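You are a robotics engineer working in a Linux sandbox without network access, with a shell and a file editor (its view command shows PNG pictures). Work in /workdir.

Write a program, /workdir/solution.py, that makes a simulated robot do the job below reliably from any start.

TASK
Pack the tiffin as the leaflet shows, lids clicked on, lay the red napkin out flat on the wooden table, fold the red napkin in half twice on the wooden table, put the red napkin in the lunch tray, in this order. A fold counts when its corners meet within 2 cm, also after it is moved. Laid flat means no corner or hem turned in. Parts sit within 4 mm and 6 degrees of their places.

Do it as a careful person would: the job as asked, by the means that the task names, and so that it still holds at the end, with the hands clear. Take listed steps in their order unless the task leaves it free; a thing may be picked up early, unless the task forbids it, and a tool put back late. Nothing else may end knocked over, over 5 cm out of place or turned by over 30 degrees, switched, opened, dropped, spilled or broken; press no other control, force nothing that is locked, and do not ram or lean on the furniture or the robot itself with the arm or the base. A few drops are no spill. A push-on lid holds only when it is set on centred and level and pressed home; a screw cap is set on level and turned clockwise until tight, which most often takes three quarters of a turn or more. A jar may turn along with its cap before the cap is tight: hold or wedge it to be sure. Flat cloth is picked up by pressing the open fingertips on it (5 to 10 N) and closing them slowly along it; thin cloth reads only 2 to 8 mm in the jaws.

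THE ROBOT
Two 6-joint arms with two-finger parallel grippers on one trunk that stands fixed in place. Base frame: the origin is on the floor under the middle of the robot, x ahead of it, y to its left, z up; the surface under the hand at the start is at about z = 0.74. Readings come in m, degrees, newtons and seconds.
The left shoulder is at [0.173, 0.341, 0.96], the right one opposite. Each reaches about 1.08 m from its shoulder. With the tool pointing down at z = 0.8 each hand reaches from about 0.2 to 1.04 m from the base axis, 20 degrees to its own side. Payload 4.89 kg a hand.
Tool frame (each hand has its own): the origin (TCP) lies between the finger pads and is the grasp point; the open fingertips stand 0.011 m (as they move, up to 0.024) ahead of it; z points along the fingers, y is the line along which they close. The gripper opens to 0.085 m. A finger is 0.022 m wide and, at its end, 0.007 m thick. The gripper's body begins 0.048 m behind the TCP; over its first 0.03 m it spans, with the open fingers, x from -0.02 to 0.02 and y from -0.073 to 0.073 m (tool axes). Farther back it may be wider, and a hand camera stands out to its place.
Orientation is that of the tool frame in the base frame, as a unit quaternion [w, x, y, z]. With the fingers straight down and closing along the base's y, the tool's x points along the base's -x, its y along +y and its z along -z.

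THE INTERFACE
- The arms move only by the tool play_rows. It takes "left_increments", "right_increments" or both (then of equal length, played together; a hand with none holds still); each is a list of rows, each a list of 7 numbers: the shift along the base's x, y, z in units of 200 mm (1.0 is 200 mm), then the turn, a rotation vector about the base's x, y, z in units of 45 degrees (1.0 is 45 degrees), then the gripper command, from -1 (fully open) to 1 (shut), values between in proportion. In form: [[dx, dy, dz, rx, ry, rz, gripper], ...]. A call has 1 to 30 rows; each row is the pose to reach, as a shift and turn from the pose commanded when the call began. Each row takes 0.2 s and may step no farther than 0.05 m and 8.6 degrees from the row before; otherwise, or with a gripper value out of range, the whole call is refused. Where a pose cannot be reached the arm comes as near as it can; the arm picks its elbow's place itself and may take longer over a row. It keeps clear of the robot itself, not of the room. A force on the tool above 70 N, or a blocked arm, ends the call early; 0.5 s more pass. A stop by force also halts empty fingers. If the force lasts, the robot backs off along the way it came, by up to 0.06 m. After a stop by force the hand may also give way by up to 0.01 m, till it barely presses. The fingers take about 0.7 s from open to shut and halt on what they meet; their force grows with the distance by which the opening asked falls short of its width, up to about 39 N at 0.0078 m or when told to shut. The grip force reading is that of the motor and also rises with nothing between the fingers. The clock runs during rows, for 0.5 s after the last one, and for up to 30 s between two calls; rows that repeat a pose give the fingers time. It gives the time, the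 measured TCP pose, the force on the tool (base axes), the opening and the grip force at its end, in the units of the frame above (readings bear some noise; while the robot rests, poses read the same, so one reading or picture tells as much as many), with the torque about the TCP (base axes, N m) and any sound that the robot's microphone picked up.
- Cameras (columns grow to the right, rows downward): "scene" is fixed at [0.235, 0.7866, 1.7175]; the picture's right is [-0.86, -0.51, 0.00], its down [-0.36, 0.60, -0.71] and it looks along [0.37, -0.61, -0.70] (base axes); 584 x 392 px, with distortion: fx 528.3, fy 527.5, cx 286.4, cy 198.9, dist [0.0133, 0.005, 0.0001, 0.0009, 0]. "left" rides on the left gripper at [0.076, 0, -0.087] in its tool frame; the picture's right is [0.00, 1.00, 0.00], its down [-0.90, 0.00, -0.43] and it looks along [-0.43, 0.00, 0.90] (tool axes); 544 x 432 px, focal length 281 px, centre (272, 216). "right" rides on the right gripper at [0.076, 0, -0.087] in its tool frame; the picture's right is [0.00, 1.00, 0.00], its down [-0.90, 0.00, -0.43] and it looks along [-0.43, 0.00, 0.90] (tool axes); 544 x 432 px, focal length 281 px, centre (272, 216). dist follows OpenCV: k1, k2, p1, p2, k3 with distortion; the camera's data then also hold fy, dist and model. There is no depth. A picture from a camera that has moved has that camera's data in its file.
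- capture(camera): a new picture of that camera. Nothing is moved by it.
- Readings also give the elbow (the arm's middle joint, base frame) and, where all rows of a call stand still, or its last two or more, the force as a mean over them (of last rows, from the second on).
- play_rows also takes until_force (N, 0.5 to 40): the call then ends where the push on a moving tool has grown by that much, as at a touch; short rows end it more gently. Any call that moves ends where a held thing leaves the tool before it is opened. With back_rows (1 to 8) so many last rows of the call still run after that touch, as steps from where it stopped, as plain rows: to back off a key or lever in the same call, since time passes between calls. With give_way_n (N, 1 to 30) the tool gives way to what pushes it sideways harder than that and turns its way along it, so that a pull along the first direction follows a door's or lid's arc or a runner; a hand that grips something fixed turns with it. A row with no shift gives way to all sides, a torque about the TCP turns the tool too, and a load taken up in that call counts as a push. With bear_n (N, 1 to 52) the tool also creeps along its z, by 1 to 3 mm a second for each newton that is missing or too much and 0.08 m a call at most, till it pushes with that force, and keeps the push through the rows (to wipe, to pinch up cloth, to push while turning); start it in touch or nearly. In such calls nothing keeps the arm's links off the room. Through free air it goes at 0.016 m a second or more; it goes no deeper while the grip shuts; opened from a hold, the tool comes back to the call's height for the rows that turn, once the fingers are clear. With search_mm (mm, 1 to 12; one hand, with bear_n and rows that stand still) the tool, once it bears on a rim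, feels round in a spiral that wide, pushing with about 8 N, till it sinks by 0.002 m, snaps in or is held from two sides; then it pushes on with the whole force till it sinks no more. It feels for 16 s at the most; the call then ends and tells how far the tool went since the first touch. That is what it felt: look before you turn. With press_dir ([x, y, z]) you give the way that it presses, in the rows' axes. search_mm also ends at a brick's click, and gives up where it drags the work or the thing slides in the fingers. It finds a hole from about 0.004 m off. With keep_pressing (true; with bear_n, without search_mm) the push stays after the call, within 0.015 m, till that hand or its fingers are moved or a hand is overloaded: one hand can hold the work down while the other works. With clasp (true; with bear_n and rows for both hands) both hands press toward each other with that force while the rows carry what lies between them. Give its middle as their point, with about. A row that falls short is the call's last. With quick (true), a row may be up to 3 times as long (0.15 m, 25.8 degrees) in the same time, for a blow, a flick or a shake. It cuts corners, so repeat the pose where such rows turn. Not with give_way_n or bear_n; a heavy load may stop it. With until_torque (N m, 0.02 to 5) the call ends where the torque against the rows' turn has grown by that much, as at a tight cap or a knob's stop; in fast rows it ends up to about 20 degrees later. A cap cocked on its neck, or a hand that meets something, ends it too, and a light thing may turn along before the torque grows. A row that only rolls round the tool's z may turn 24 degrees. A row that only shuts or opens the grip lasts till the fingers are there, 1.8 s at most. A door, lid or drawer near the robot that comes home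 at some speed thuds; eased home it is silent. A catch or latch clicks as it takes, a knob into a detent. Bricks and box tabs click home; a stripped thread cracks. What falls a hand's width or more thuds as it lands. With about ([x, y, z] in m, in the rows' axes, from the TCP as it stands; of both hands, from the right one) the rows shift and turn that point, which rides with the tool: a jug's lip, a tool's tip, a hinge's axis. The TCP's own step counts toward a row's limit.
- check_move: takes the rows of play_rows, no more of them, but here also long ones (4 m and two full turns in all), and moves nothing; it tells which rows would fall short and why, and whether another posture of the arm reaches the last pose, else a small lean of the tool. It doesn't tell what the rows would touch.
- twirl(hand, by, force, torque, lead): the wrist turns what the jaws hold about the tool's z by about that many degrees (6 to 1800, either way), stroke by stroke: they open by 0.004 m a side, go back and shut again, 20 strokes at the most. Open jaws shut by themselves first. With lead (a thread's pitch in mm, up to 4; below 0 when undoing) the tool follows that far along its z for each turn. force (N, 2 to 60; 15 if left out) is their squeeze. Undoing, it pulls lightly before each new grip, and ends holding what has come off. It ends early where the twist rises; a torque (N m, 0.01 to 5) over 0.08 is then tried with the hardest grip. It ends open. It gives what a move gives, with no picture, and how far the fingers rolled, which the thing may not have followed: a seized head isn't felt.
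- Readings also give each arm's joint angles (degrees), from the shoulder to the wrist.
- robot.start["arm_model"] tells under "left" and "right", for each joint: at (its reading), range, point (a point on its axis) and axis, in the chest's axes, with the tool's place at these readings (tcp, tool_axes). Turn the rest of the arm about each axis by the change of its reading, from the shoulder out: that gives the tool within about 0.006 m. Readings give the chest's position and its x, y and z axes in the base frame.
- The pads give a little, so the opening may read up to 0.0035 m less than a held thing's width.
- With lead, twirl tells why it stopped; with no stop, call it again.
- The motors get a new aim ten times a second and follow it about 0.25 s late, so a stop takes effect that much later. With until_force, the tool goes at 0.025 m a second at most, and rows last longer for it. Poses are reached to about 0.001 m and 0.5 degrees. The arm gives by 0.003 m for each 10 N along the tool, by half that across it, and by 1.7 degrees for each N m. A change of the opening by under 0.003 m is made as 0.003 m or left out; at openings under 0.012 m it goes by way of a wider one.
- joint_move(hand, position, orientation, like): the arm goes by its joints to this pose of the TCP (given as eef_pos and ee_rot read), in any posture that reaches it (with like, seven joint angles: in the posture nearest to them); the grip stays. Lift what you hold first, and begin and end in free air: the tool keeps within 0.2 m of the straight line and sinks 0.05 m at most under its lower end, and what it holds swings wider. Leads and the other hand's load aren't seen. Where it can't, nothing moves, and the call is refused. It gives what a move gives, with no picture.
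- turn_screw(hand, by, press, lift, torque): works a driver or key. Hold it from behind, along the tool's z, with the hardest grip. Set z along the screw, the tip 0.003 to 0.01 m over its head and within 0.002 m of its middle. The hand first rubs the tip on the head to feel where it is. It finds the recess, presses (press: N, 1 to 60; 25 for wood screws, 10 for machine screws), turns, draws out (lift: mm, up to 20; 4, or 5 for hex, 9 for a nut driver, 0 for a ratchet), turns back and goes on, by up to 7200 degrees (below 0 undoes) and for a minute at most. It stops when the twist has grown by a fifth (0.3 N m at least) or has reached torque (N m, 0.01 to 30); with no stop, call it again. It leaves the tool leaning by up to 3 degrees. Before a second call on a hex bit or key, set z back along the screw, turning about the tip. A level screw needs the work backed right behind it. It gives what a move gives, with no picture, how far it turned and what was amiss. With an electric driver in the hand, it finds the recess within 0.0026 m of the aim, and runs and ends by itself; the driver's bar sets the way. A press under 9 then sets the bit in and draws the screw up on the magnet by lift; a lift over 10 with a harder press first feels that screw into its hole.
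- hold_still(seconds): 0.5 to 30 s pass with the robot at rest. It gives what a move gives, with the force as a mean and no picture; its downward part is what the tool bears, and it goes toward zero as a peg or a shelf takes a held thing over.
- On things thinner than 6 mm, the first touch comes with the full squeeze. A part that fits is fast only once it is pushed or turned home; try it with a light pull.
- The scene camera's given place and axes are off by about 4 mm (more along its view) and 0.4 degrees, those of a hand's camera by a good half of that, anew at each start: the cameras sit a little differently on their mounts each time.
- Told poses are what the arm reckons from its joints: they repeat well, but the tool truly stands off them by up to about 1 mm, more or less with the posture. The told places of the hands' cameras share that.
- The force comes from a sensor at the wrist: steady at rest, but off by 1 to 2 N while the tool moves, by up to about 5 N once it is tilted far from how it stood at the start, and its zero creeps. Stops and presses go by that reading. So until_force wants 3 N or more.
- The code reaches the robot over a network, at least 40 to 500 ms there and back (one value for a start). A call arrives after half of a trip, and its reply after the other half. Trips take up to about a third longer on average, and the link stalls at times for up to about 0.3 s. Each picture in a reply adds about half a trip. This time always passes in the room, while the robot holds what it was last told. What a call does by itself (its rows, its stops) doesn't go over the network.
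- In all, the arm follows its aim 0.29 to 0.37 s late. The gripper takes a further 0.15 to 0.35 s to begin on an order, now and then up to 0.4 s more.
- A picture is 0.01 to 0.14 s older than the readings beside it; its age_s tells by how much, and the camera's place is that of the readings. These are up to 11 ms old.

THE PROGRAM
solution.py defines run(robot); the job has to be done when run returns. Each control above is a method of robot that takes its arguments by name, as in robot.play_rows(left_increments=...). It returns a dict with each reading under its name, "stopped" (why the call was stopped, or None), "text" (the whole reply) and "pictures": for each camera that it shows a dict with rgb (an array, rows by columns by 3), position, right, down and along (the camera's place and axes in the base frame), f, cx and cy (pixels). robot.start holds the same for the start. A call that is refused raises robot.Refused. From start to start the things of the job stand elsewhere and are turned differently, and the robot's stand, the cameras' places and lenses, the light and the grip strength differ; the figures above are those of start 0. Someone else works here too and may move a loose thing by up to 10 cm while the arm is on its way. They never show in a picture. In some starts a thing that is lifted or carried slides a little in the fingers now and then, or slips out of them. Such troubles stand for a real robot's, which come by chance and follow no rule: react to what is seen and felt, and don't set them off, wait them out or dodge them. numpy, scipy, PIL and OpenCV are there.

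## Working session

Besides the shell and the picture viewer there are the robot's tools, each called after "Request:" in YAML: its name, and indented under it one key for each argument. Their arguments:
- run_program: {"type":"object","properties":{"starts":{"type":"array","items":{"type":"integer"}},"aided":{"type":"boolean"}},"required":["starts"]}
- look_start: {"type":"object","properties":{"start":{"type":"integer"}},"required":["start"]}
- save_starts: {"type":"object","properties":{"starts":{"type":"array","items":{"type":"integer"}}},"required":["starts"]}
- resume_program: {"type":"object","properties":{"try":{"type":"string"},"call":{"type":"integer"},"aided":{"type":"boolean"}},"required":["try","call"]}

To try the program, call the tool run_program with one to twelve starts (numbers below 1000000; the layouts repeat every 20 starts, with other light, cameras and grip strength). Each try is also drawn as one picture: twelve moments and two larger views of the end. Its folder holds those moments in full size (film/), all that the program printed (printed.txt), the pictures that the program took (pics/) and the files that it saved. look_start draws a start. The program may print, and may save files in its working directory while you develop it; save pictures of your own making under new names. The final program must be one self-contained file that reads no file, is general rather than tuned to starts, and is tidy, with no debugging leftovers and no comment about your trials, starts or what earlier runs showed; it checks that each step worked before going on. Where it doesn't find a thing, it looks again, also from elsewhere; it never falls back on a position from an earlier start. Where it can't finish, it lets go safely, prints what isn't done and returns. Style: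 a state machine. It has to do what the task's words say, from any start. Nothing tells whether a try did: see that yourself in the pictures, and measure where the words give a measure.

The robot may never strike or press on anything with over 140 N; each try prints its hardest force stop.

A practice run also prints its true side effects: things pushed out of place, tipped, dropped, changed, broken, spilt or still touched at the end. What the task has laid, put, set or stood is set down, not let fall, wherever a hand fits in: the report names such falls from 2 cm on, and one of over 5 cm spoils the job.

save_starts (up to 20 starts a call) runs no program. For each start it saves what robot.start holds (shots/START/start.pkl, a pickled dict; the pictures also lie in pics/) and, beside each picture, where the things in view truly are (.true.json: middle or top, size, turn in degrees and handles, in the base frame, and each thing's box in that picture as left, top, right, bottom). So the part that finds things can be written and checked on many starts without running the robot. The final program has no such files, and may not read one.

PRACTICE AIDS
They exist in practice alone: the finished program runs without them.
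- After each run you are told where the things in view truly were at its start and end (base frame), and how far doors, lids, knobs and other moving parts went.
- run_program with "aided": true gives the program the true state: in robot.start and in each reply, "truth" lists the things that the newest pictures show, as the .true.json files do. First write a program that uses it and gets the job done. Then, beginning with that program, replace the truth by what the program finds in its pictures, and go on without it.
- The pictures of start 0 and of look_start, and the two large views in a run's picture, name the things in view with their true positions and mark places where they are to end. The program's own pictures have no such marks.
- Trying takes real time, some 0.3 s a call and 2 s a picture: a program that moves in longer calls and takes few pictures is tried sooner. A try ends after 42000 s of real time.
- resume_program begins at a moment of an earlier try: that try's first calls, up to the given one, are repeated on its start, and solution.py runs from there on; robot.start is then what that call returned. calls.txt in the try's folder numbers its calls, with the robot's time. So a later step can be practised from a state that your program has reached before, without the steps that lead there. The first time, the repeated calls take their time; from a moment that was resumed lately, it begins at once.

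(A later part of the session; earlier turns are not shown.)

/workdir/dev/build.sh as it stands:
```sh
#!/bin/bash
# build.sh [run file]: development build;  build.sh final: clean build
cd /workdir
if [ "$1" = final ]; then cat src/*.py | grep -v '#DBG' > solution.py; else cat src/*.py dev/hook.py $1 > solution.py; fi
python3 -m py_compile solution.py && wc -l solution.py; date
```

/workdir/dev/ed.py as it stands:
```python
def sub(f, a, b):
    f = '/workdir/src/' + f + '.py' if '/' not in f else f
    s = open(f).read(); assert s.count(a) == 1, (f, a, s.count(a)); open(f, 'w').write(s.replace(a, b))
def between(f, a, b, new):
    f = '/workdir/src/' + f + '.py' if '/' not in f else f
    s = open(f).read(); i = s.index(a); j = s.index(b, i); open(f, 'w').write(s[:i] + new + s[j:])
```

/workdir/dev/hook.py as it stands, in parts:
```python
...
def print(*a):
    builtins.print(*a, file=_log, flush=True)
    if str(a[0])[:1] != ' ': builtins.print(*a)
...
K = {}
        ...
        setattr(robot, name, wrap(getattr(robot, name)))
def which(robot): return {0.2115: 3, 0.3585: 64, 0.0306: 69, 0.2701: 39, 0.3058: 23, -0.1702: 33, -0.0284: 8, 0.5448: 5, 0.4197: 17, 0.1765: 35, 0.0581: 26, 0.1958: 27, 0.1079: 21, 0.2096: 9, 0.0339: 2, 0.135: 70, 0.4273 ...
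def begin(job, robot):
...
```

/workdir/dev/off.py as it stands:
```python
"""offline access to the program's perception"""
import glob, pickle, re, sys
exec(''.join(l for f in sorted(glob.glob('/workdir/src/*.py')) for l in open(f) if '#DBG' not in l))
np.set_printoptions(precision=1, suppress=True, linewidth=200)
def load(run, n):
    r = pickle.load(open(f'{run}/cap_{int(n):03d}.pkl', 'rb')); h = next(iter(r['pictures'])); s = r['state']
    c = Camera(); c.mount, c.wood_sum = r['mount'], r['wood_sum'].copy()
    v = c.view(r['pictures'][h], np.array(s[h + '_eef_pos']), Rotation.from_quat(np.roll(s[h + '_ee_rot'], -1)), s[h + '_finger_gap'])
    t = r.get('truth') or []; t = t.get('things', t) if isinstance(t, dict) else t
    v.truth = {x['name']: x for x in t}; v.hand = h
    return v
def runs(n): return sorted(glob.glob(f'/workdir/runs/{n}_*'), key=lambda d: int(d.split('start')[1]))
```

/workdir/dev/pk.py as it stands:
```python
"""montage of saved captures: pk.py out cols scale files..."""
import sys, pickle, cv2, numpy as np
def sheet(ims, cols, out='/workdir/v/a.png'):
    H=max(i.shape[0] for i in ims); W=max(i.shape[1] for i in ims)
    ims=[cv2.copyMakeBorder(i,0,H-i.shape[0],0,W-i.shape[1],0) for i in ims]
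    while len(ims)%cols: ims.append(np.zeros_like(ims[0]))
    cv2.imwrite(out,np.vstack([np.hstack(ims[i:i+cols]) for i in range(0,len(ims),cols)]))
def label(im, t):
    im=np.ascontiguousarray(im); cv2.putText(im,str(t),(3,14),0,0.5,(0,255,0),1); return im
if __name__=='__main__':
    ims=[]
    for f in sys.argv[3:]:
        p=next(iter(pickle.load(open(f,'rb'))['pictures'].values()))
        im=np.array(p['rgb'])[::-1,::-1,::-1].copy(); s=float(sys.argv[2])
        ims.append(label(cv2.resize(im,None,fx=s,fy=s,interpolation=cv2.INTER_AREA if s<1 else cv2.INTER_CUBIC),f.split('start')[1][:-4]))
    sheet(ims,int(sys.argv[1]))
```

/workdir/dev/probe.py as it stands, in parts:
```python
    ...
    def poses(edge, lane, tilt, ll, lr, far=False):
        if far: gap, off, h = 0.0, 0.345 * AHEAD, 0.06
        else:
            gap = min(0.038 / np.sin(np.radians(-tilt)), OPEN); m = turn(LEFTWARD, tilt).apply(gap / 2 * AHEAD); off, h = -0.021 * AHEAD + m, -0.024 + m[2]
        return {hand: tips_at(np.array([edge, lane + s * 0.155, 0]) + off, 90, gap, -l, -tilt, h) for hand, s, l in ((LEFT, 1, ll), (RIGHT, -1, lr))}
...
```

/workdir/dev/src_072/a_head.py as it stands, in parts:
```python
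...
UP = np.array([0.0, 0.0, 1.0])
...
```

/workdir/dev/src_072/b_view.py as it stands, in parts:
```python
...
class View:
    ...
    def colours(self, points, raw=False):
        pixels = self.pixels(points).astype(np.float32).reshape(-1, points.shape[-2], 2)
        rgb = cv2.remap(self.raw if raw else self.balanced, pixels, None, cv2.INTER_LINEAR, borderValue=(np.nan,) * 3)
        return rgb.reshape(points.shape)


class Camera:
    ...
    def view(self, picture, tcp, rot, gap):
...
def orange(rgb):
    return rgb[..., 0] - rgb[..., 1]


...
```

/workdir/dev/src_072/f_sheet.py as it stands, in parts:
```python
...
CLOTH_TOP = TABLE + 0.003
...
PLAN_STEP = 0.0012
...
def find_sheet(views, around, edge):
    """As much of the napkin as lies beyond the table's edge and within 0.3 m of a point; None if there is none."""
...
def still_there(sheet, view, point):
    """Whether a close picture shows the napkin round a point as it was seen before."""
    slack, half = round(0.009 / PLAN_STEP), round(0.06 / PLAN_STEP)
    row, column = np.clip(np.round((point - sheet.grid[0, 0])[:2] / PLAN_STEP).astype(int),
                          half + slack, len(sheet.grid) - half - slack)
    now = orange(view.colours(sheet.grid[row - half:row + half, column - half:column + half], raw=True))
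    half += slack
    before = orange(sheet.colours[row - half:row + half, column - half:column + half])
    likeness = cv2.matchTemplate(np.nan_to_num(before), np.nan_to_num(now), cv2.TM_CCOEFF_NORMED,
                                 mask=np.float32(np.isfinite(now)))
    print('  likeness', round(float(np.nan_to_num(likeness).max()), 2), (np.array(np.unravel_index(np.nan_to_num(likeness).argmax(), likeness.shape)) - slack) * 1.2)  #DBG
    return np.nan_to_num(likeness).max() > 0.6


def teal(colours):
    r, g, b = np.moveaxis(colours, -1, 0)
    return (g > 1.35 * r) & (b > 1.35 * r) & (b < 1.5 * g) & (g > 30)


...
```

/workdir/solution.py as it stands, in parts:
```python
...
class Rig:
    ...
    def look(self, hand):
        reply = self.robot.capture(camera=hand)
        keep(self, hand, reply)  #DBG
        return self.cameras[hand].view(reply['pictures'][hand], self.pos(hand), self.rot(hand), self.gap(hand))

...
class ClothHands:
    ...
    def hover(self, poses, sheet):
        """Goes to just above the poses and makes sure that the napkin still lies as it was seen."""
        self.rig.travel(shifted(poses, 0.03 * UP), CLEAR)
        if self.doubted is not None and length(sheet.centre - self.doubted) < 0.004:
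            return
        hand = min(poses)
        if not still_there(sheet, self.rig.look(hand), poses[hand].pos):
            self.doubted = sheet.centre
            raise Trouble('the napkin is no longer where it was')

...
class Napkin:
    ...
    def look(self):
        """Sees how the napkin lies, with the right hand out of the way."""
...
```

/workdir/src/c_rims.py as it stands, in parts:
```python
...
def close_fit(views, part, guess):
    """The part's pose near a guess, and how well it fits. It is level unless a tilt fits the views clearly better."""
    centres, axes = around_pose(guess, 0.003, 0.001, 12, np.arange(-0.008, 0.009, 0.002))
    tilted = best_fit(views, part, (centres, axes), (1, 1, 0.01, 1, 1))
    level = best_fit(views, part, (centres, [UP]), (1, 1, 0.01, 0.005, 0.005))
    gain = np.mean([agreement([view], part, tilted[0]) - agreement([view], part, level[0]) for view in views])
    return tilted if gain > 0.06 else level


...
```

```bash
cd /workdir/dev && python3 - <<'EOF'
from ed import *
sub('c_rims', "gain > 0.06", "gain > 0.09")
between('f_sheet', "    now = orange(view.colours(sheet.grid[row", "def teal", '''    points = sheet.grid[row - half:row + half, column - half:column + half]
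    half += slack
    before = np.nan_to_num(orange(sheet.colours[row - half:row + half, column - half:column + half]))
    for thickness in (0.0, 0.003, 0.006):
        now = orange(view.colours(points + thickness * UP, raw=True))
        likeness = cv2.matchTemplate(before, np.nan_to_num(now), cv2.TM_CCOEFF_NORMED, mask=np.float32(np.isfinite(now)))
        print('  likeness', thickness, round(float(np.nan_to_num(likeness).max()), 2))  #DBG
        if np.nan_to_num(likeness).max() > 0.6:
            return True
    return False


''')
EOF
cd /workdir; grep -B6 -m1 "While" runs/072_start17/log.txt | cut -c1-200; grep -B6  "While draw" runs/072_start18/log.txt | cut -c1-200
```

```text
      t=584.6 l p=[0.5889, 0.0625, 0.9098] e=[-0.2 -0.2 -0.2] F=[1.1, 0.1, -0.7] g=0.014/0.0    
      t=584.6 r p=[0.5952, -0.0787, 0.9102] e=[ 0.7 -1.   0.2] F=[-0.2, -0.7, 0.3] g=0.0135/0.1    
      t=586.1 l p=[0.589, 0.0623, 0.7965] e=[-0.1 -0.4 -0. ] F=[0.5, 0.8, -0.3] g=0.014/0.1    
      t=586.1 r p=[0.5952, -0.0785, 0.7973] e=[ 0.7 -0.8  0.8] F=[-0.1, -0.3, 0.4] g=0.0135/0.0    
  pic 100 left
  likeness 0.55 [-1.2  2.4]
While drawing the napkin to the edge: the napkin is no longer where it was
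      t=617.9 l p=[0.5356, 0.0062, 0.9094] e=[ 0.4  0.7 -0.6] F=[-1.1, -0.8, -0.1] g=0.0143/0.0    
      t=617.9 r p=[0.5349, -0.1295, 0.9102] e=[-0.3  0.9  0.2] F=[0.2, 0.0, 0.7] g=0.0136/0.1    
      t=619.4 l p=[0.5353, 0.0055, 0.7958] e=[ 0.1  0.  -0.7] F=[-0.8, -0.5, 0.1] g=0.0143/0.0    
      t=619.4 r p=[0.535, -0.1298, 0.7967] e=[-0.2  0.6  0.2] F=[0.9, 0.7, 0.8] g=0.0136/0.1    
  pic 106 left
  likeness 0.36 [-1.2  7.2]
While drawing the napkin to the edge: the napkin is no longer where it was
```

```bash
cd /workdir/dev && cat > t3.py <<'EOF'
from off import *
from pk import sheet as mont
ims=[]
for s,n in ((17,100),(18,106)):
    d=f'/workdir/runs/072_start{s}'; log=open(d+'/log.txt').read()
    m=re.search(r'lane (\S+) edge (\S+)',log); lane,edge=float(m[1]),float(m[2])
    sh=find_sheet([load(d,n-2),load(d,n-1)],np.array([edge+.19,lane,CLOTH_TOP]),edge); v=load(d,n)
    print(still_there(sh,v,v.tcp))
    slack, half = round(0.009 / PLAN_STEP), round(0.06 / PLAN_STEP)
    row, column = np.round((v.tcp - sh.grid[0, 0])[:2] / PLAN_STEP).astype(int)
    pts=sh.grid[row - half:row + half, column - half:column + half]; H=half+slack
    before=sh.colours[row - H:row + H, column - H:column + H]
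    ims.append(cv2.resize(np.nan_to_num(before)[slack:-slack,slack:-slack,::-1].astype(np.uint8),None,fx=2,fy=2))
    for t in (0,.003,.006):
        c=v.colours(pts+t*UP,raw=True); now=orange(c)
        L=cv2.matchTemplate(np.nan_to_num(orange(before)), np.nan_to_num(now), cv2.TM_CCOEFF_NORMED, mask=np.float32(np.isfinite(now))); print(t,L.max())
        ims.append(cv2.resize(np.nan_to_num(c)[:,:,::-1].astype(np.uint8),None,fx=2,fy=2))
mont(ims,4)
EOF
python3 t3.py
```

```text
False
0 0.54708797
0.003 0.53333193
0.006 0.49728873
False
0 0.35727027
0.003 0.34730762
0.006 0.32972506
```

View /workdir/v/a.png

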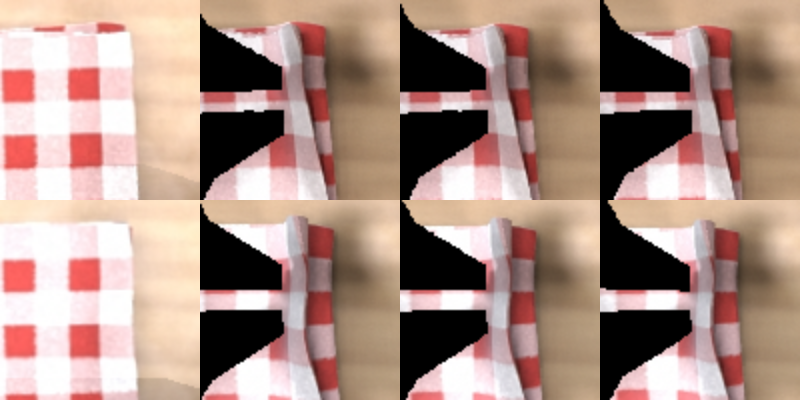

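```bash
cd /workdir/dev && cp src_072/f_sheet.py ../src/f_sheet.py && python3 - <<'EOF'
from ed import *
sub('g_cloth', """        hand = min(poses)
        if not still_there(sheet, self.rig.look(hand), poses[hand].pos):
""", """        if not any(still_there(sheet, self.rig.look(hand), pose.pos) for hand, pose in poses.items()):
""")
EOF
cd /workdir; dev/build.sh final; grep -n -i -E "truth|peek|DBG|pickle|open\(" solution.py; python3 -m pyflakes solution.py 2>&1 | head
```

```text
1686 solution.py
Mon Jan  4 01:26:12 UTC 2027
python3.13: No module named pyflakes
```

Request:
run_program:
  starts: [200,201,202,203,204,205,206,207,208,209,210,211]

```text
start 200: the program ran to its end; ended at 677 s after 338 calls; force stops 0; side effects: none; picture: runs/073_start200/film.png
truly, at the start (base frame, m): bottom tiffin tin middle [0.676, 0.269, 0.771], turned -90.0 degrees; mini mayo tub middle [0.575, 0.343, 0.762], turned 104.0 degrees; cooling ring middle [0.681, 0.401, 0.758], turned -90.0 degrees; cutlet tin middle [0.814, 0.269, 0.773], turned -90.0 degrees; white tub lid middle [0.556, 0.26, 0.755], turned -48.0 degrees; tiffin lid middle [0.814, 0.399, 0.765], turned -90.0 degrees; red napkin middle [0.734, 0.007, 0.754], its own corners [[0.901, 0.091, 0.741], [0.894, -0.089, 0.744], [0.569, -0.078, 0.741], [0.573, 0.087, 0.742]], 40% lying open; wooden table top [0.892, 0.005, 0.74], turned -90.0 degrees; lunch tray top [0.665, -0.324, 0.744], turned -89.0 degrees; lunch tray middle [0.665, -0.324, 0.749], turned -89.0 degrees; tiffin board middle [0.706, 0.333, 0.744], turned -90.0 degrees
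truly, at the end (base frame, m): bottom tiffin tin middle [0.676, 0.269, 0.771], turned -90.0 degrees; cutlet tin middle [0.675, 0.269, 0.812], turned -90.0 degrees; tiffin lid middle [0.675, 0.269, 0.847], turned -90.0 degrees; red napkin middle [0.667, -0.327, 0.746], its own corners [[0.585, -0.414, 0.748], [0.582, -0.415, 0.745], [0.58, -0.411, 0.745], [0.582, -0.412, 0.748]], 26% lying open; wooden table top [0.892, 0.005, 0.74], turned -90.0 degrees; lunch tray top [0.665, -0.324, 0.744], turned -89.0 degrees; lunch tray middle [0.665, -0.324, 0.749], turned -89.0 degrees; tiffin board middle [0.706, 0.333, 0.744], turned -90.0 degrees

start 201: the program ran to its end; ended at 650 s after 347 calls; force stops 0; side effects: none; picture: runs/073_start201/film.png
truly, at the start (base frame, m): bottom tiffin tin middle [0.576, 0.119, 0.771], turned -90.0 degrees; mini mayo tub middle [0.446, 0.218, 0.762], turned -34.0 degrees; cooling ring middle [0.581, 0.251, 0.758], turned -90.0 degrees; cutlet tin middle [0.714, 0.119, 0.773], turned -90.0 degrees; white tub lid middle [0.471, 0.113, 0.755], turned 20.0 degrees; tiffin lid middle [0.714, 0.249, 0.765], turned -90.0 degrees; red napkin middle [0.634, -0.143, 0.754], its own corners [[0.801, -0.059, 0.741], [0.794, -0.238, 0.744], [0.469, -0.228, 0.741], [0.473, -0.063, 0.742]], 40% lying open; wooden table top [0.793, -0.145, 0.74], turned -90.0 degrees; lunch tray top [0.591, -0.473, 0.744], turned -90.0 degrees; tiffin board middle [0.606, 0.183, 0.744], turned -90.0 degrees; lunch tray middle [0.591, -0.473, 0.749], turned -90.0 degrees
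truly, at the end (base frame, m): red napkin middle [0.592, -0.474, 0.746], its own corners [[0.509, -0.557, 0.749], [0.507, -0.564, 0.745], [0.506, -0.56, 0.745], [0.508, -0.556, 0.749]], 26% lying open; wooden table top [0.793, -0.145, 0.74], turned -90.0 degrees; lunch tray top [0.591, -0.473, 0.744], turned -90.0 degrees; lunch tray middle [0.591, -0.473, 0.749], turned -90.0 degrees; tiffin board middle [0.606, 0.183, 0.744], turned -90.0 degrees

start 202: the program ran to its end; ended at 623 s after 338 calls; force stops 0; side effects: none; picture: runs/073_start202/film.png
truly, at the start (base frame, m): bottom tiffin tin middle [0.626, 0.169, 0.771], turned -90.0 degrees; mini mayo tub middle [0.539, 0.349, 0.762], turned -172.0 degrees; cooling ring middle [0.631, 0.301, 0.758], turned -90.0 degrees; cutlet tin middle [0.764, 0.169, 0.773], turned -90.0 degrees; white tub lid middle [0.492, 0.264, 0.755], turned -20.0 degrees; tiffin lid middle [0.764, 0.299, 0.765], turned -90.0 degrees; red napkin middle [0.684, -0.093, 0.754], its own corners [[0.851, -0.009, 0.741], [0.844, -0.188, 0.744], [0.519, -0.178, 0.741], [0.523, -0.013, 0.742]], 40% lying open; wooden table top [0.843, -0.095, 0.74], turned -90.0 degrees; lunch tray top [0.641, -0.423, 0.744], turned -90.0 degrees; tiffin board middle [0.656, 0.233, 0.744], turned -90.0 degrees; lunch tray middle [0.641, -0.423, 0.749], turned -90.0 degrees; tiffin leaflet middle [1.031, 0.025, 0.873], turned -90.0 degrees
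truly, at the end (base frame, m): tiffin lid middle [0.627, 0.169, 0.847], turned -90.0 degrees; red napkin middle [0.644, -0.428, 0.746], its own corners [[0.563, -0.514, 0.748], [0.556, -0.514, 0.745], [0.558, -0.515, 0.746], [0.56, -0.511, 0.747]], 25% lying open; wooden table top [0.843, -0.095, 0.74], turned -90.0 degrees; lunch tray top [0.641, -0.423, 0.744], turned -90.0 degrees; lunch tray middle [0.641, -0.423, 0.749], turned -90.0 degrees; tiffin board middle [0.656, 0.233, 0.744], turned -90.0 degrees

start 203: the program ran to its end; ended at 670 s after 401 calls; force stops 0; side effects: none; picture: runs/073_start203/film.png
truly, at the start (base frame, m): bottom tiffin tin middle [0.576, 0.169, 0.771], turned -90.0 degrees; mini mayo tub middle [0.46, 0.103, 0.76], turned 32.0 degrees; cooling ring middle [0.581, 0.301, 0.758], turned -90.0 degrees; cutlet tin middle [0.714, 0.169, 0.773], turned -90.0 degrees; white tub lid middle [0.443, 0.223, 0.755], turned 40.0 degrees; tiffin lid middle [0.714, 0.299, 0.765], turned -90.0 degrees; red napkin middle [0.634, -0.093, 0.754], its own corners [[0.801, -0.009, 0.741], [0.794, -0.189, 0.744], [0.469, -0.178, 0.741], [0.473, -0.013, 0.742]], 40% lying open; wooden table top [0.792, -0.095, 0.74], turned -90.0 degrees; lunch tray top [0.591, -0.423, 0.744], turned -90.0 degrees; tiffin board middle [0.606, 0.233, 0.744], turned -90.0 degrees; lunch tray middle [0.591, -0.423, 0.749], turned -90.0 degrees
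truly, at the end (base frame, m): bottom tiffin tin middle [0.577, 0.169, 0.771], turned -90.0 degrees; cutlet tin middle [0.576, 0.168, 0.812], turned -90.0 degrees; tiffin lid middle [0.576, 0.168, 0.847], turned -90.0 degrees; red napkin middle [0.587, -0.421, 0.746], its own corners [[0.509, -0.51, 0.748], [0.501, -0.508, 0.745], [0.505, -0.508, 0.746], [0.503, -0.508, 0.748]], 25% lying open; wooden table top [0.792, -0.095, 0.74], turned -90.0 degrees; lunch tray top [0.591, -0.423, 0.744], turned -90.0 degrees; lunch tray middle [0.591, -0.423, 0.749], turned -90.0 degrees; tiffin board middle [0.606, 0.233, 0.744], turned -90.0 degrees
While putting a part in the tiffin: the mayo tub is not between the fingers
While putting a part in the tiffin: the mayo tub is not between the fingers
While putting a part in the tiffin: the mayo tub is not between the fingers

start 204: the program ran to its end; ended at 641 s after 364 calls; force stops 0; side effects: none; picture: runs/073_start204/film.png
truly, at the start (base frame, m): bottom tiffin tin middle [0.724, 0.169, 0.771], turned -91.0 degrees; mini mayo tub middle [0.609, 0.326, 0.762], turned 130.0 degrees; cooling ring middle [0.731, 0.301, 0.758], turned -91.0 degrees; cutlet tin middle [0.862, 0.166, 0.773], turned -91.0 degrees; white tub lid middle [0.597, 0.098, 0.751], turned -172.0 degrees; tiffin lid middle [0.864, 0.296, 0.765], turned -91.0 degrees; red napkin middle [0.784, -0.093, 0.754], its own corners [[0.951, -0.009, 0.741], [0.944, -0.188, 0.744], [0.619, -0.178, 0.741], [0.623, -0.013, 0.742]], 40% lying open; wooden table top [0.943, -0.095, 0.74], turned -90.0 degrees; lunch tray top [0.741, -0.423, 0.744], turned -90.0 degrees; tiffin board middle [0.755, 0.232, 0.744], turned -91.0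 degrees; lunch tray middle [0.741, -0.423, 0.749], turned -90.0 degrees
truly, at the end (base frame, m): bottom tiffin tin middle [0.725, 0.168, 0.771], turned -91.0 degrees; cutlet tin middle [0.723, 0.169, 0.812], turned -91.0 degrees; tiffin lid middle [0.723, 0.169, 0.847], turned -91.0 degrees; red napkin middle [0.745, -0.42, 0.746], its own corners [[0.662, -0.506, 0.747], [0.663, -0.509, 0.745], [0.664, -0.51, 0.745], [0.658, -0.505, 0.747]], 27% lying open; wooden table top [0.943, -0.095, 0.74], turned -90.0 degrees; lunch tray top [0.741, -0.423, 0.744], turned -90.0 degrees; lunch tray middle [0.741, -0.423, 0.749], turned -90.0 degrees; tiffin board middle [0.755, 0.232, 0.744], turned -91.0 degrees

start 205: the program ran to its end; ended at 623 s after 375 calls; force stops 0; side effects: none; picture: runs/073_start205/film.png
truly, at the start (base frame, m): bottom tiffin tin middle [0.726, 0.277, 0.771], turned -90.0 degrees; mini mayo tub middle [0.581, 0.424, 0.759], turned 161.0 degrees; cooling ring middle [0.731, 0.409, 0.758], turned -90.0 degrees; cutlet tin middle [0.864, 0.277, 0.773], turned -90.0 degrees; white tub lid middle [0.592, 0.307, 0.755], turned -14.0 degrees; tiffin lid middle [0.864, 0.407, 0.765], turned -90.0 degrees; red napkin middle [0.784, 0.007, 0.754], its own corners [[0.951, 0.091, 0.741], [0.944, -0.088, 0.744], [0.619, -0.078, 0.741], [0.623, 0.087, 0.742]], 40% lying open; wooden table top [0.942, 0.005, 0.74], turned -90.0 degrees; lunch tray top [0.741, -0.323, 0.744], turned -90.0 degrees; tiffin board middle [0.756, 0.341, 0.744], turned -90.0 degrees; lunch tray middle [0.741, -0.323, 0.749], turned -90.0 degrees
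truly, at the end (base frame, m): bottom tiffin tin middle [0.726, 0.277, 0.771], turned -90.0 degrees; cutlet tin middle [0.726, 0.277, 0.812], turned -90.0 degrees; tiffin lid middle [0.726, 0.277, 0.847], turned -90.0 degrees; red napkin middle [0.743, -0.324, 0.746], its own corners [[0.662, -0.41, 0.748], [0.654, -0.411, 0.745], [0.657, -0.409, 0.746], [0.657, -0.407, 0.748]], 26% lying open; wooden table top [0.942, 0.005, 0.74], turned -90.0 degrees; lunch tray top [0.741, -0.323, 0.744], turned -90.0 degrees; lunch tray middle [0.741, -0.323, 0.749], turned -90.0 degrees; tiffin board middle [0.756, 0.341, 0.744], turned -90.0 degrees

start 206: the program ran to its end; ended at 662 s after 379 calls; force stops 0; side effects: none; picture: runs/073_start206/film.png
truly, at the start (base frame, m): bottom tiffin tin middle [0.626, 0.219, 0.771], turned -90.0 degrees; mini mayo tub middle [0.507, 0.302, 0.762], turned -4.0 degrees; cooling ring middle [0.631, 0.351, 0.758], turned -90.0 degrees; cutlet tin middle [0.764, 0.219, 0.773], turned -90.0 degrees; white tub lid middle [0.507, 0.149, 0.752], turned -59.0 degrees; tiffin lid middle [0.764, 0.349, 0.765], turned -90.0 degrees; red napkin middle [0.684, -0.043, 0.754], its own corners [[0.851, 0.041, 0.741], [0.844, -0.139, 0.744], [0.519, -0.128, 0.741], [0.523, 0.037, 0.742]], 40% lying open; wooden table top [0.842, -0.045, 0.74], turned -90.0 degrees; lunch tray top [0.641, -0.373, 0.744], turned -90.0 degrees; tiffin board middle [0.656, 0.283, 0.744], turned -90.0 degrees; lunch tray middle [0.641, -0.373, 0.749], turned -90.0 degrees
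truly, at the end (base frame, m): bottom tiffin tin middle [0.627, 0.219, 0.771], turned -90.0 degrees; cutlet tin middle [0.626, 0.218, 0.812], turned -90.0 degrees; tiffin lid middle [0.626, 0.218, 0.847], turned -90.0 degrees; red napkin middle [0.642, -0.377, 0.747], its own corners [[0.557, -0.464, 0.748], [0.559, -0.466, 0.745], [0.557, -0.46, 0.745], [0.555, -0.458, 0.748]], 26% lying open; wooden table top [0.842, -0.045, 0.74], turned -90.0 degrees; lunch tray top [0.641, -0.373, 0.744], turned -90.0 degrees; lunch tray middle [0.641, -0.373, 0.749], turned -90.0 degrees; tiffin board middle [0.656, 0.283, 0.744], turned -90.0 degrees
While putting a part in the tiffin: the cooling ring is not between the fingers

start 207: the program ran to its end; ended at 735 s after 363 calls; force stops 0; side effects: none; picture: runs/073_start207/film.png
truly, at the start (base frame, m): bottom tiffin tin middle [0.623, 0.177, 0.771], turned -90.0 degrees; mini mayo tub middle [0.519, 0.22, 0.762], turned -166.0 degrees; cooling ring middle [0.628, 0.309, 0.758], turned -90.0 degrees; cutlet tin middle [0.761, 0.177, 0.773], turned -90.0 degrees; white tub lid middle [0.524, 0.099, 0.751], turned 71.0 degrees; tiffin lid middle [0.761, 0.307, 0.765], turned -90.0 degrees; red napkin middle [0.684, -0.093, 0.754], its own corners [[0.851, -0.009, 0.741], [0.844, -0.188, 0.744], [0.519, -0.178, 0.741], [0.523, -0.013, 0.742]], 40% lying open; wooden table top [0.843, -0.095, 0.74], turned -90.0 degrees; lunch tray top [0.619, -0.427, 0.744], turned -92.0 degrees; tiffin board middle [0.653, 0.241, 0.744], turned -90.0 degrees; lunch tray middle [0.619, -0.427, 0.749], turned -92.0 degrees
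truly, at the end (base frame, m): bottom tiffin tin middle [0.624, 0.177, 0.771], turned -90.0 degrees; cutlet tin middle [0.623, 0.176, 0.812], turned -90.0 degrees; tiffin lid middle [0.623, 0.176, 0.847], turned -90.0 degrees; red napkin middle [0.619, -0.425, 0.746], its own corners [[0.537, -0.514, 0.748], [0.531, -0.511, 0.745], [0.53, -0.506, 0.745], [0.532, -0.506, 0.748]], 27% lying open; wooden table top [0.843, -0.095, 0.74], turned -90.0 degrees; lunch tray top [0.619, -0.427, 0.744], turned -92.0 degrees; lunch tray middle [0.619, -0.427, 0.749], turned -92.0 degrees; tiffin board middle [0.653, 0.241, 0.744], turned -90.0 degrees
While drawing the napkin to the edge: the napkin is no longer where it was

start 208: the program ran to its end; ended at 627 s after 369 calls; force stops 0; side effects: none; picture: runs/073_start208/film.png
truly, at the start (base frame, m): bottom tiffin tin middle [0.626, 0.169, 0.771], turned -90.0 degrees; mini mayo tub middle [0.48, 0.306, 0.759], turned 49.0 degrees; cooling ring middle [0.631, 0.301, 0.758], turned -90.0 degrees; cutlet tin middle [0.764, 0.169, 0.773], turned -90.0 degrees; white tub lid middle [0.511, 0.089, 0.751], turned 173.0 degrees; tiffin lid middle [0.764, 0.299, 0.765], turned -90.0 degrees; red napkin middle [0.684, -0.093, 0.754], its own corners [[0.851, -0.009, 0.741], [0.844, -0.189, 0.744], [0.519, -0.178, 0.741], [0.523, -0.013, 0.742]], 40% lying open; wooden table top [0.842, -0.095, 0.74], turned -90.0 degrees; lunch tray top [0.641, -0.423, 0.744], turned -90.0 degrees; tiffin board middle [0.656, 0.233, 0.744], turned -90.0 degrees; lunch tray middle [0.641, -0.423, 0.749], turned -90.0 degrees
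truly, at the end (base frame, m): bottom tiffin tin middle [0.627, 0.169, 0.771], turned -90.0 degrees; cutlet tin middle [0.626, 0.169, 0.812], turned -90.0 degrees; tiffin lid middle [0.626, 0.169, 0.847], turned -90.0 degrees; red napkin middle [0.636, -0.428, 0.746], its own corners [[0.553, -0.513, 0.748], [0.55, -0.515, 0.745], [0.55, -0.515, 0.746], [0.549, -0.51, 0.748]], 27% lying open; wooden table top [0.842, -0.095, 0.74], turned -90.0 degrees; lunch tray top [0.641, -0.423, 0.744], turned -90.0 degrees; lunch tray middle [0.641, -0.423, 0.749], turned -90.0 degrees; tiffin board middle [0.656, 0.233, 0.744], turned -90.0 degrees

start 209: the program ran to its end; ended at 641 s after 365 calls; force stops 0; side effects: none; picture: runs/073_start209/film.png
truly, at the start (base frame, m): bottom tiffin tin middle [0.526, 0.319, 0.771], turned -90.0 degrees; mini mayo tub middle [0.425, 0.401, 0.762], turned -75.0 degrees; cooling ring middle [0.531, 0.451, 0.758], turned -90.0 degrees; cutlet tin middle [0.664, 0.319, 0.773], turned -90.0 degrees; white tub lid middle [0.389, 0.257, 0.751], turned -57.0 degrees; tiffin lid middle [0.664, 0.449, 0.765], turned -90.0 degrees; red napkin middle [0.584, 0.057, 0.754], its own corners [[0.751, 0.141, 0.741], [0.744, -0.038, 0.744], [0.419, -0.028, 0.741], [0.423, 0.137, 0.742]], 40% lying open; wooden table top [0.742, 0.055, 0.74], turned -90.0 degrees; lunch tray top [0.541, -0.273, 0.744], turned -90.0 degrees; tiffin board middle [0.556, 0.383, 0.744], turned -90.0 degrees; lunch tray middle [0.541, -0.273, 0.749], turned -90.0 degrees; tiffin leaflet middle [0.931, 0.175, 0.873], turned -90.0 degrees
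truly, at the end (base frame, m): bottom tiffin tin middle [0.527, 0.319, 0.771], turned -90.0 degrees; cutlet tin middle [0.527, 0.319, 0.812], turned -90.0 degrees; tiffin lid middle [0.527, 0.319, 0.847], turned -90.0 degrees; red napkin middle [0.544, -0.277, 0.746], its own corners [[0.459, -0.363, 0.748], [0.461, -0.366, 0.745], [0.459, -0.363, 0.745], [0.458, -0.361, 0.747]], 27% lying open; wooden table top [0.742, 0.055, 0.74], turned -90.0 degrees; lunch tray top [0.541, -0.273, 0.744], turned -90.0 degrees; lunch tray middle [0.541, -0.273, 0.749], turned -90.0 degrees; tiffin board middle [0.556, 0.383, 0.744], turned -90.0 degrees

start 210: the program ran to its end; ended at 744 s after 384 calls; force stops 0; side effects: none; picture: runs/073_start210/film.png
truly, at the start (base frame, m): bottom tiffin tin middle [0.607, 0.177, 0.768], turned 86.0 degrees; mini mayo tub middle [0.529, 0.447, 0.76], turned 50.0 degrees; cooling ring middle [0.679, 0.405, 0.758], turned -89.0 degrees; cutlet tin middle [0.813, 0.274, 0.773], turned -89.0 degrees; white tub lid middle [0.575, 0.286, 0.755], turned -89.0 degrees; tiffin lid middle [0.812, 0.404, 0.765], turned -89.0 degrees; red napkin middle [0.734, 0.007, 0.754], its own corners [[0.901, 0.091, 0.741], [0.894, -0.089, 0.744], [0.569, -0.078, 0.741], [0.573, 0.087, 0.742]], 40% lying open; wooden table top [0.892, 0.005, 0.74], turned -90.0 degrees; lunch tray top [0.691, -0.323, 0.744], turned -90.0 degrees; tiffin board middle [0.705, 0.337, 0.744], turned -89.0 degrees; lunch tray middle [0.691, -0.323, 0.749], turned -90.0 degrees
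truly, at the end (base frame, m): bottom tiffin tin middle [0.682, 0.267, 0.771], turned 79.0 degrees; cutlet tin middle [0.681, 0.266, 0.812], turned -90.0 degrees; tiffin lid middle [0.681, 0.266, 0.847], turned -89.0 degrees; red napkin middle [0.694, -0.326, 0.746], its own corners [[0.611, -0.413, 0.747], [0.611, -0.419, 0.745], [0.61, -0.412, 0.745], [0.607, -0.402, 0.748]], 27% lying open; wooden table top [0.892, 0.005, 0.74], turned -90.0 degrees; lunch tray top [0.691, -0.323, 0.744], turned -90.0 degrees; lunch tray middle [0.691, -0.323, 0.749], turned -90.0 degrees; tiffin board middle [0.705, 0.337, 0.744], turned -89.0 degrees
While putting a part in the tiffin: the cutlet tin has slipped

start 211: the program ran to its end; ended at 652 s after 382 calls; force stops 0; side effects: none; picture: runs/073_start211/film.png
truly, at the start (base frame, m): bottom tiffin tin middle [0.577, 0.217, 0.771], turned -87.0 degrees; mini mayo tub middle [0.472, 0.372, 0.762], turned -89.0 degrees; cooling ring middle [0.575, 0.349, 0.758], turned -87.0 degrees; cutlet tin middle [0.715, 0.224, 0.773], turned -87.0 degrees; white tub lid middle [0.438, 0.252, 0.754], turned 176.0 degrees; tiffin lid middle [0.708, 0.354, 0.765], turned -87.0 degrees; red napkin middle [0.634, -0.043, 0.754], its own corners [[0.801, 0.041, 0.741], [0.794, -0.138, 0.744], [0.469, -0.128, 0.741], [0.473, 0.037, 0.742]], 40% lying open; wooden table top [0.793, -0.045, 0.74], turned -90.0 degrees; lunch tray top [0.591, -0.373, 0.744], turned -90.0 degrees; tiffin board middle [0.604, 0.282, 0.744], turned -87.0 degrees; lunch tray middle [0.591, -0.373, 0.749], turned -90.0 degrees
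truly, at the end (base frame, m): red napkin middle [0.592, -0.376, 0.746], its own corners [[0.51, -0.461, 0.749], [0.511, -0.468, 0.745], [0.511, -0.464, 0.746], [0.507, -0.459, 0.749]], 27% lying open; wooden table top [0.793, -0.045, 0.74], turned -90.0 degrees; lunch tray top [0.591, -0.373, 0.744], turned -90.0 degrees; lunch tray middle [0.591, -0.373, 0.749], turned -90.0 degrees; tiffin board middle [0.604, 0.282, 0.744], turned -87.0 degrees
While putting a part in the tiffin: the mayo tub does not go into its place
```

```bash
cd /workdir && cp solution.py dev/solution_073.py && cp -r src dev/src_073 && ls runs/073_start203 runs/073_start203/film | head -40; ls runs/073_start203/pics | head -70 | tr '\n' ' '; ls runs/073_start203/pics | wc -l; cat runs/073_start203/pics/$(ls runs/073_start203/pics | grep json | sed -n 12p) | head -c 600
```

```text
runs/073_start203:
calls.txt
film
film.png
pics
printed.txt
solution.py

runs/073_start203/film:
00_0s.png
01_32s.png
02_70s.png
03_97s.png
04_126s.png
05_164s.png
06_218s.png
07_273s.png
08_341s.png
09_423s.png
10_552s.png
11_670s.png
000_left.json 000_left.png 000_right.json 000_right.png 000_scene.json 000_scene.png 003_left.json 003_left.png 006_left.json 006_left.png 008_left.json 008_left.png 011_left.json 011_left.png 013_left.json 013_left.png 016_left.json 016_left.png 018_left.json 018_left.png 021_left.json 021_left.png 023_left.json 023_left.png 026_left.json 026_left.png 031_left.json 031_left.png 035_left.json 035_left.png 038_left.json 038_left.png 040_left.json 040_left.png 043_left.json 043_left.png 048_left.json 048_left.png 052_left.json 052_left.png 055_left.json 055_left.png 057_left.json 057_left.png 060_left.json 060_left.png 065_left.json 065_left.png 070_left.json 070_left.png 072_left.json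 072_left.png 075_left.json 075_left.png 077_left.json 077_left.png 082_left.json 082_left.png 093_left.json 093_left.png 096_left.json 096_left.png 099_left.json 099_left.png 104_left.json 104_left.png 108_left.json 108_left.png 113_left.json 113_left.png 208
{"position": [0.4343, 0.1706, 0.9421], "right": [0.9401, 0.3409, -0.0024], "down": [0.3079, -0.846, 0.4353], "along": [0.1464, -0.41, -0.9003], "f": 281.0, "cx": 272.0, "cy": 216.0, "age_s": 0.035}
```

```bash
cd /workdir/dev && cat > pics.py <<'EOF'
"""pics.py rundir cols scale n..."""
import sys, glob, cv2
from pk import sheet, label
d='/workdir/runs/'+sys.argv[1]; s=float(sys.argv[3]); ims=[]
for n in sys.argv[4:]:
    f=glob.glob(f'{d}/pics/{int(n):03d}_*.png')[0]
    ims.append(label(cv2.resize(cv2.imread(f),None,fx=s,fy=s,interpolation=cv2.INTER_AREA),n))
sheet(ims,int(sys.argv[2]))
EOF
python3 pics.py 073_start203 4 0.6 23 26 31 43 48 60 65 82
```

```text
(no output)
```

View /workdir/v/a.png

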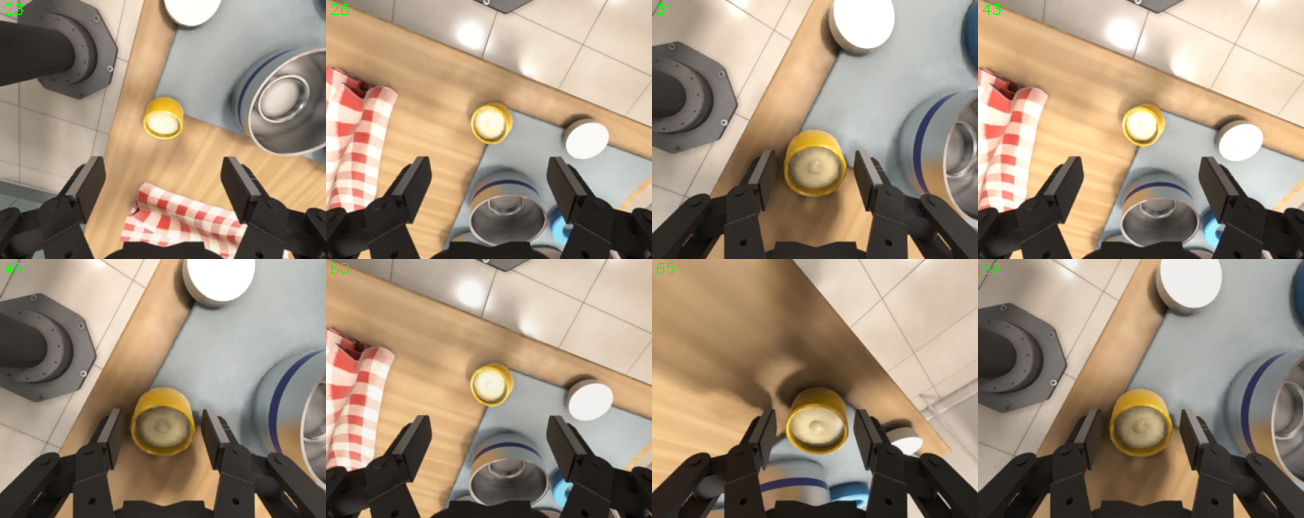

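```bash
cd /workdir && cat > dev/y.py <<'EOF'

def setup(i):
    K.update(peek=0, limit=dict(FIND_TRAY=0) if i in (203, 206, 211) else {})
EOF
python3 - <<'EOF'
import json,glob,re
d={round(json.load(open(f))['position'][0],4):int(re.search(r'start(\d+)',f)[1]) for f in glob.glob('/workdir/runs/07[23]_*/pics/000_scene.json')}
s=open('/workdir/dev/hook.py').read()
s=s.replace("def which(robot): return {","def which(robot): return {"+", ".join(f'{k}: {v}' for k,v in d.items())+", ")
open('/workdir/dev/hook.py','w').write(s)
EOF
dev/build.sh dev/y.py
```

```text
1779 solution.py
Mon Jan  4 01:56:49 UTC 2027
```

Request:
run_program:
  starts: [203,206,207,210,211]
  aided: true

```text
start 203: the program ran to its end; ended at 281 s after 167 calls; force stops 0; side effects: none; picture: runs/074_start203/film.png
truly, at the start (base frame, m): bottom tiffin tin middle [0.576, 0.169, 0.771], turned -90.0 degrees; mini mayo tub middle [0.46, 0.103, 0.76], turned 32.0 degrees; cooling ring middle [0.581, 0.301, 0.758], turned -90.0 degrees; cutlet tin middle [0.714, 0.169, 0.773], turned -90.0 degrees; white tub lid middle [0.443, 0.223, 0.755], turned 40.0 degrees; tiffin lid middle [0.714, 0.299, 0.765], turned -90.0 degrees; red napkin middle [0.634, -0.093, 0.754], its own corners [[0.801, -0.009, 0.741], [0.794, -0.189, 0.744], [0.469, -0.178, 0.741], [0.473, -0.013, 0.742]], 40% lying open; wooden table top [0.792, -0.095, 0.74], turned -90.0 degrees; lunch tray top [0.591, -0.423, 0.744], turned -90.0 degrees; tiffin board middle [0.606, 0.233, 0.744], turned -90.0 degrees; lunch tray middle [0.591, -0.423, 0.749], turned -90.0 degrees
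truly, at the end (base frame, m): bottom tiffin tin middle [0.576, 0.169, 0.771], turned -90.0 degrees; cutlet tin middle [0.576, 0.168, 0.812], turned -90.0 degrees; tiffin lid middle [0.576, 0.168, 0.847], turned -90.0 degrees; red napkin middle [0.634, -0.093, 0.754], its own corners [[0.801, -0.009, 0.741], [0.794, -0.189, 0.744], [0.469, -0.178, 0.741], [0.473, -0.013, 0.742]], 40% lying open; wooden table top [0.792, -0.095, 0.74], turned -90.0 degrees; lunch tray top [0.591, -0.423, 0.744], turned -90.0 degrees; tiffin board middle [0.606, 0.233, 0.744], turned -90.0 degrees; lunch tray middle [0.591, -0.423, 0.749], turned -90.0 degrees; tiffin leaflet middle [0.981, 0.025, 0.873], turned -90.0 degrees
While putting a part in the tiffin: the mayo tub is not between the fingers
STOPPED FIND_TRAY

start 206: the program ran to its end; ended at 266 s after 151 calls; force stops 0; side effects: none; picture: runs/074_start206/film.png
truly, at the start (base frame, m): bottom tiffin tin middle [0.626, 0.219, 0.771], turned -90.0 degrees; mini mayo tub middle [0.507, 0.302, 0.762], turned -4.0 degrees; cooling ring middle [0.631, 0.351, 0.758], turned -90.0 degrees; cutlet tin middle [0.764, 0.219, 0.773], turned -90.0 degrees; white tub lid middle [0.507, 0.149, 0.752], turned -59.0 degrees; tiffin lid middle [0.764, 0.349, 0.765], turned -90.0 degrees; red napkin middle [0.684, -0.043, 0.754], its own corners [[0.851, 0.041, 0.741], [0.844, -0.139, 0.744], [0.519, -0.128, 0.741], [0.523, 0.037, 0.742]], 40% lying open; wooden table top [0.842, -0.045, 0.74], turned -90.0 degrees; lunch tray top [0.641, -0.373, 0.744], turned -90.0 degrees; tiffin board middle [0.656, 0.283, 0.744], turned -90.0 degrees; lunch tray middle [0.641, -0.373, 0.749], turned -90.0 degrees
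truly, at the end (base frame, m): bottom tiffin tin middle [0.627, 0.219, 0.771], turned -90.0 degrees; cutlet tin middle [0.627, 0.218, 0.812], turned -90.0 degrees; tiffin lid middle [0.627, 0.218, 0.847], turned -90.0 degrees; red napkin middle [0.684, -0.043, 0.754], its own corners [[0.851, 0.041, 0.741], [0.844, -0.139, 0.744], [0.519, -0.128, 0.741], [0.523, 0.037, 0.742]], 40% lying open; wooden table top [0.842, -0.045, 0.74], turned -90.0 degrees; lunch tray top [0.641, -0.373, 0.744], turned -90.0 degrees; tiffin board middle [0.656, 0.283, 0.744], turned -90.0 degrees; lunch tray middle [0.641, -0.373, 0.749], turned -90.0 degrees; tiffin leaflet middle [1.031, 0.075, 0.873], turned -90.0 degrees
STOPPED FIND_TRAY

start 207: the program ran to its end; ended at 724 s after 358 calls; force stops 0; side effects: none; picture: runs/074_start207/film.png
truly, at the start (base frame, m): bottom tiffin tin middle [0.623, 0.177, 0.771], turned -90.0 degrees; mini mayo tub middle [0.519, 0.22, 0.762], turned -166.0 degrees; cooling ring middle [0.628, 0.309, 0.758], turned -90.0 degrees; cutlet tin middle [0.761, 0.177, 0.773], turned -90.0 degrees; white tub lid middle [0.524, 0.099, 0.751], turned 71.0 degrees; tiffin lid middle [0.761, 0.307, 0.765], turned -90.0 degrees; red napkin middle [0.684, -0.093, 0.754], its own corners [[0.851, -0.009, 0.741], [0.844, -0.188, 0.744], [0.519, -0.178, 0.741], [0.523, -0.013, 0.742]], 40% lying open; wooden table top [0.843, -0.095, 0.74], turned -90.0 degrees; lunch tray top [0.619, -0.427, 0.744], turned -92.0 degrees; tiffin board middle [0.653, 0.241, 0.744], turned -90.0 degrees; lunch tray middle [0.619, -0.427, 0.749], turned -92.0 degrees
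truly, at the end (base frame, m): bottom tiffin tin middle [0.624, 0.177, 0.771], turned -90.0 degrees; cutlet tin middle [0.623, 0.177, 0.812], turned -90.0 degrees; tiffin lid middle [0.623, 0.177, 0.847], turned -90.0 degrees; red napkin middle [0.618, -0.427, 0.746], its own corners [[0.534, -0.513, 0.749], [0.528, -0.512, 0.745], [0.528, -0.509, 0.746], [0.533, -0.509, 0.748]], 25% lying open; wooden table top [0.843, -0.095, 0.74], turned -90.0 degrees; lunch tray top [0.619, -0.427, 0.744], turned -92.0 degrees; lunch tray middle [0.619, -0.427, 0.749], turned -92.0 degrees; tiffin board middle [0.653, 0.241, 0.744], turned -90.0 degrees

start 210: the program ran to its end; ended at 799 s after 413 calls; force stops 0; side effects: none; picture: runs/074_start210/film.png
truly, at the start (base frame, m): bottom tiffin tin middle [0.607, 0.177, 0.768], turned 86.0 degrees; mini mayo tub middle [0.529, 0.447, 0.76], turned 50.0 degrees; cooling ring middle [0.679, 0.405, 0.758], turned -89.0 degrees; cutlet tin middle [0.813, 0.274, 0.773], turned -89.0 degrees; white tub lid middle [0.575, 0.286, 0.755], turned -89.0 degrees; tiffin lid middle [0.812, 0.404, 0.765], turned -89.0 degrees; red napkin middle [0.734, 0.007, 0.754], its own corners [[0.901, 0.091, 0.741], [0.894, -0.089, 0.744], [0.569, -0.078, 0.741], [0.573, 0.087, 0.742]], 40% lying open; wooden table top [0.892, 0.005, 0.74], turned -90.0 degrees; lunch tray top [0.691, -0.323, 0.744], turned -90.0 degrees; tiffin board middle [0.705, 0.337, 0.744], turned -89.0 degrees; lunch tray middle [0.691, -0.323, 0.749], turned -90.0 degrees
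truly, at the end (base frame, m): bottom tiffin tin middle [0.675, 0.269, 0.771], turned 86.0 degrees; cutlet tin middle [0.674, 0.269, 0.812], turned -90.0 degrees; tiffin lid middle [0.674, 0.269, 0.847], turned -85.0 degrees; red napkin middle [0.693, -0.329, 0.746], its own corners [[0.61, -0.412, 0.748], [0.608, -0.418, 0.745], [0.607, -0.416, 0.745], [0.609, -0.41, 0.748]], 25% lying open; wooden table top [0.892, 0.005, 0.74], turned -90.0 degrees; lunch tray top [0.691, -0.323, 0.744], turned -90.0 degrees; lunch tray middle [0.691, -0.323, 0.749], turned -90.0 degrees; tiffin board middle [0.705, 0.337, 0.744], turned -89.0 degrees
While putting a part in the tiffin: the cutlet tin has slipped
While putting a part in the tiffin: the tiffin lid slipped out of the fingers

start 211: the program ran to its end; ended at 266 s after 163 calls; force stops 0; side effects: none; picture: runs/074_start211/film.png
truly, at the start (base frame, m): bottom tiffin tin middle [0.577, 0.217, 0.771], turned -87.0 degrees; mini mayo tub middle [0.472, 0.372, 0.762], turned -89.0 degrees; cooling ring middle [0.575, 0.349, 0.758], turned -87.0 degrees; cutlet tin middle [0.715, 0.224, 0.773], turned -87.0 degrees; white tub lid middle [0.438, 0.252, 0.754], turned 176.0 degrees; tiffin lid middle [0.708, 0.354, 0.765], turned -87.0 degrees; red napkin middle [0.634, -0.043, 0.754], its own corners [[0.801, 0.041, 0.741], [0.794, -0.138, 0.744], [0.469, -0.128, 0.741], [0.473, 0.037, 0.742]], 40% lying open; wooden table top [0.793, -0.045, 0.74], turned -90.0 degrees; lunch tray top [0.591, -0.373, 0.744], turned -90.0 degrees; tiffin board middle [0.604, 0.282, 0.744], turned -87.0 degrees; lunch tray middle [0.591, -0.373, 0.749], turned -90.0 degrees
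truly, at the end (base frame, m): bottom tiffin tin middle [0.578, 0.217, 0.771], turned -87.0 degrees; cutlet tin middle [0.577, 0.216, 0.812], turned -87.0 degrees; tiffin lid middle [0.577, 0.216, 0.847], turned -87.0 degrees; red napkin middle [0.634, -0.043, 0.754], its own corners [[0.801, 0.041, 0.741], [0.794, -0.138, 0.744], [0.469, -0.128, 0.741], [0.473, 0.037, 0.742]], 40% lying open; wooden table top [0.793, -0.045, 0.74], turned -90.0 degrees; lunch tray top [0.591, -0.373, 0.744], turned -90.0 degrees; tiffin board middle [0.604, 0.282, 0.744], turned -87.0 degrees; lunch tray middle [0.591, -0.373, 0.749], turned -90.0 degrees; tiffin leaflet middle [0.981, 0.075, 0.873], turned -90.0 degrees
While putting a part in the tiffin: the mayo tub is not between the fingers
STOPPED FIND_TRAY
```

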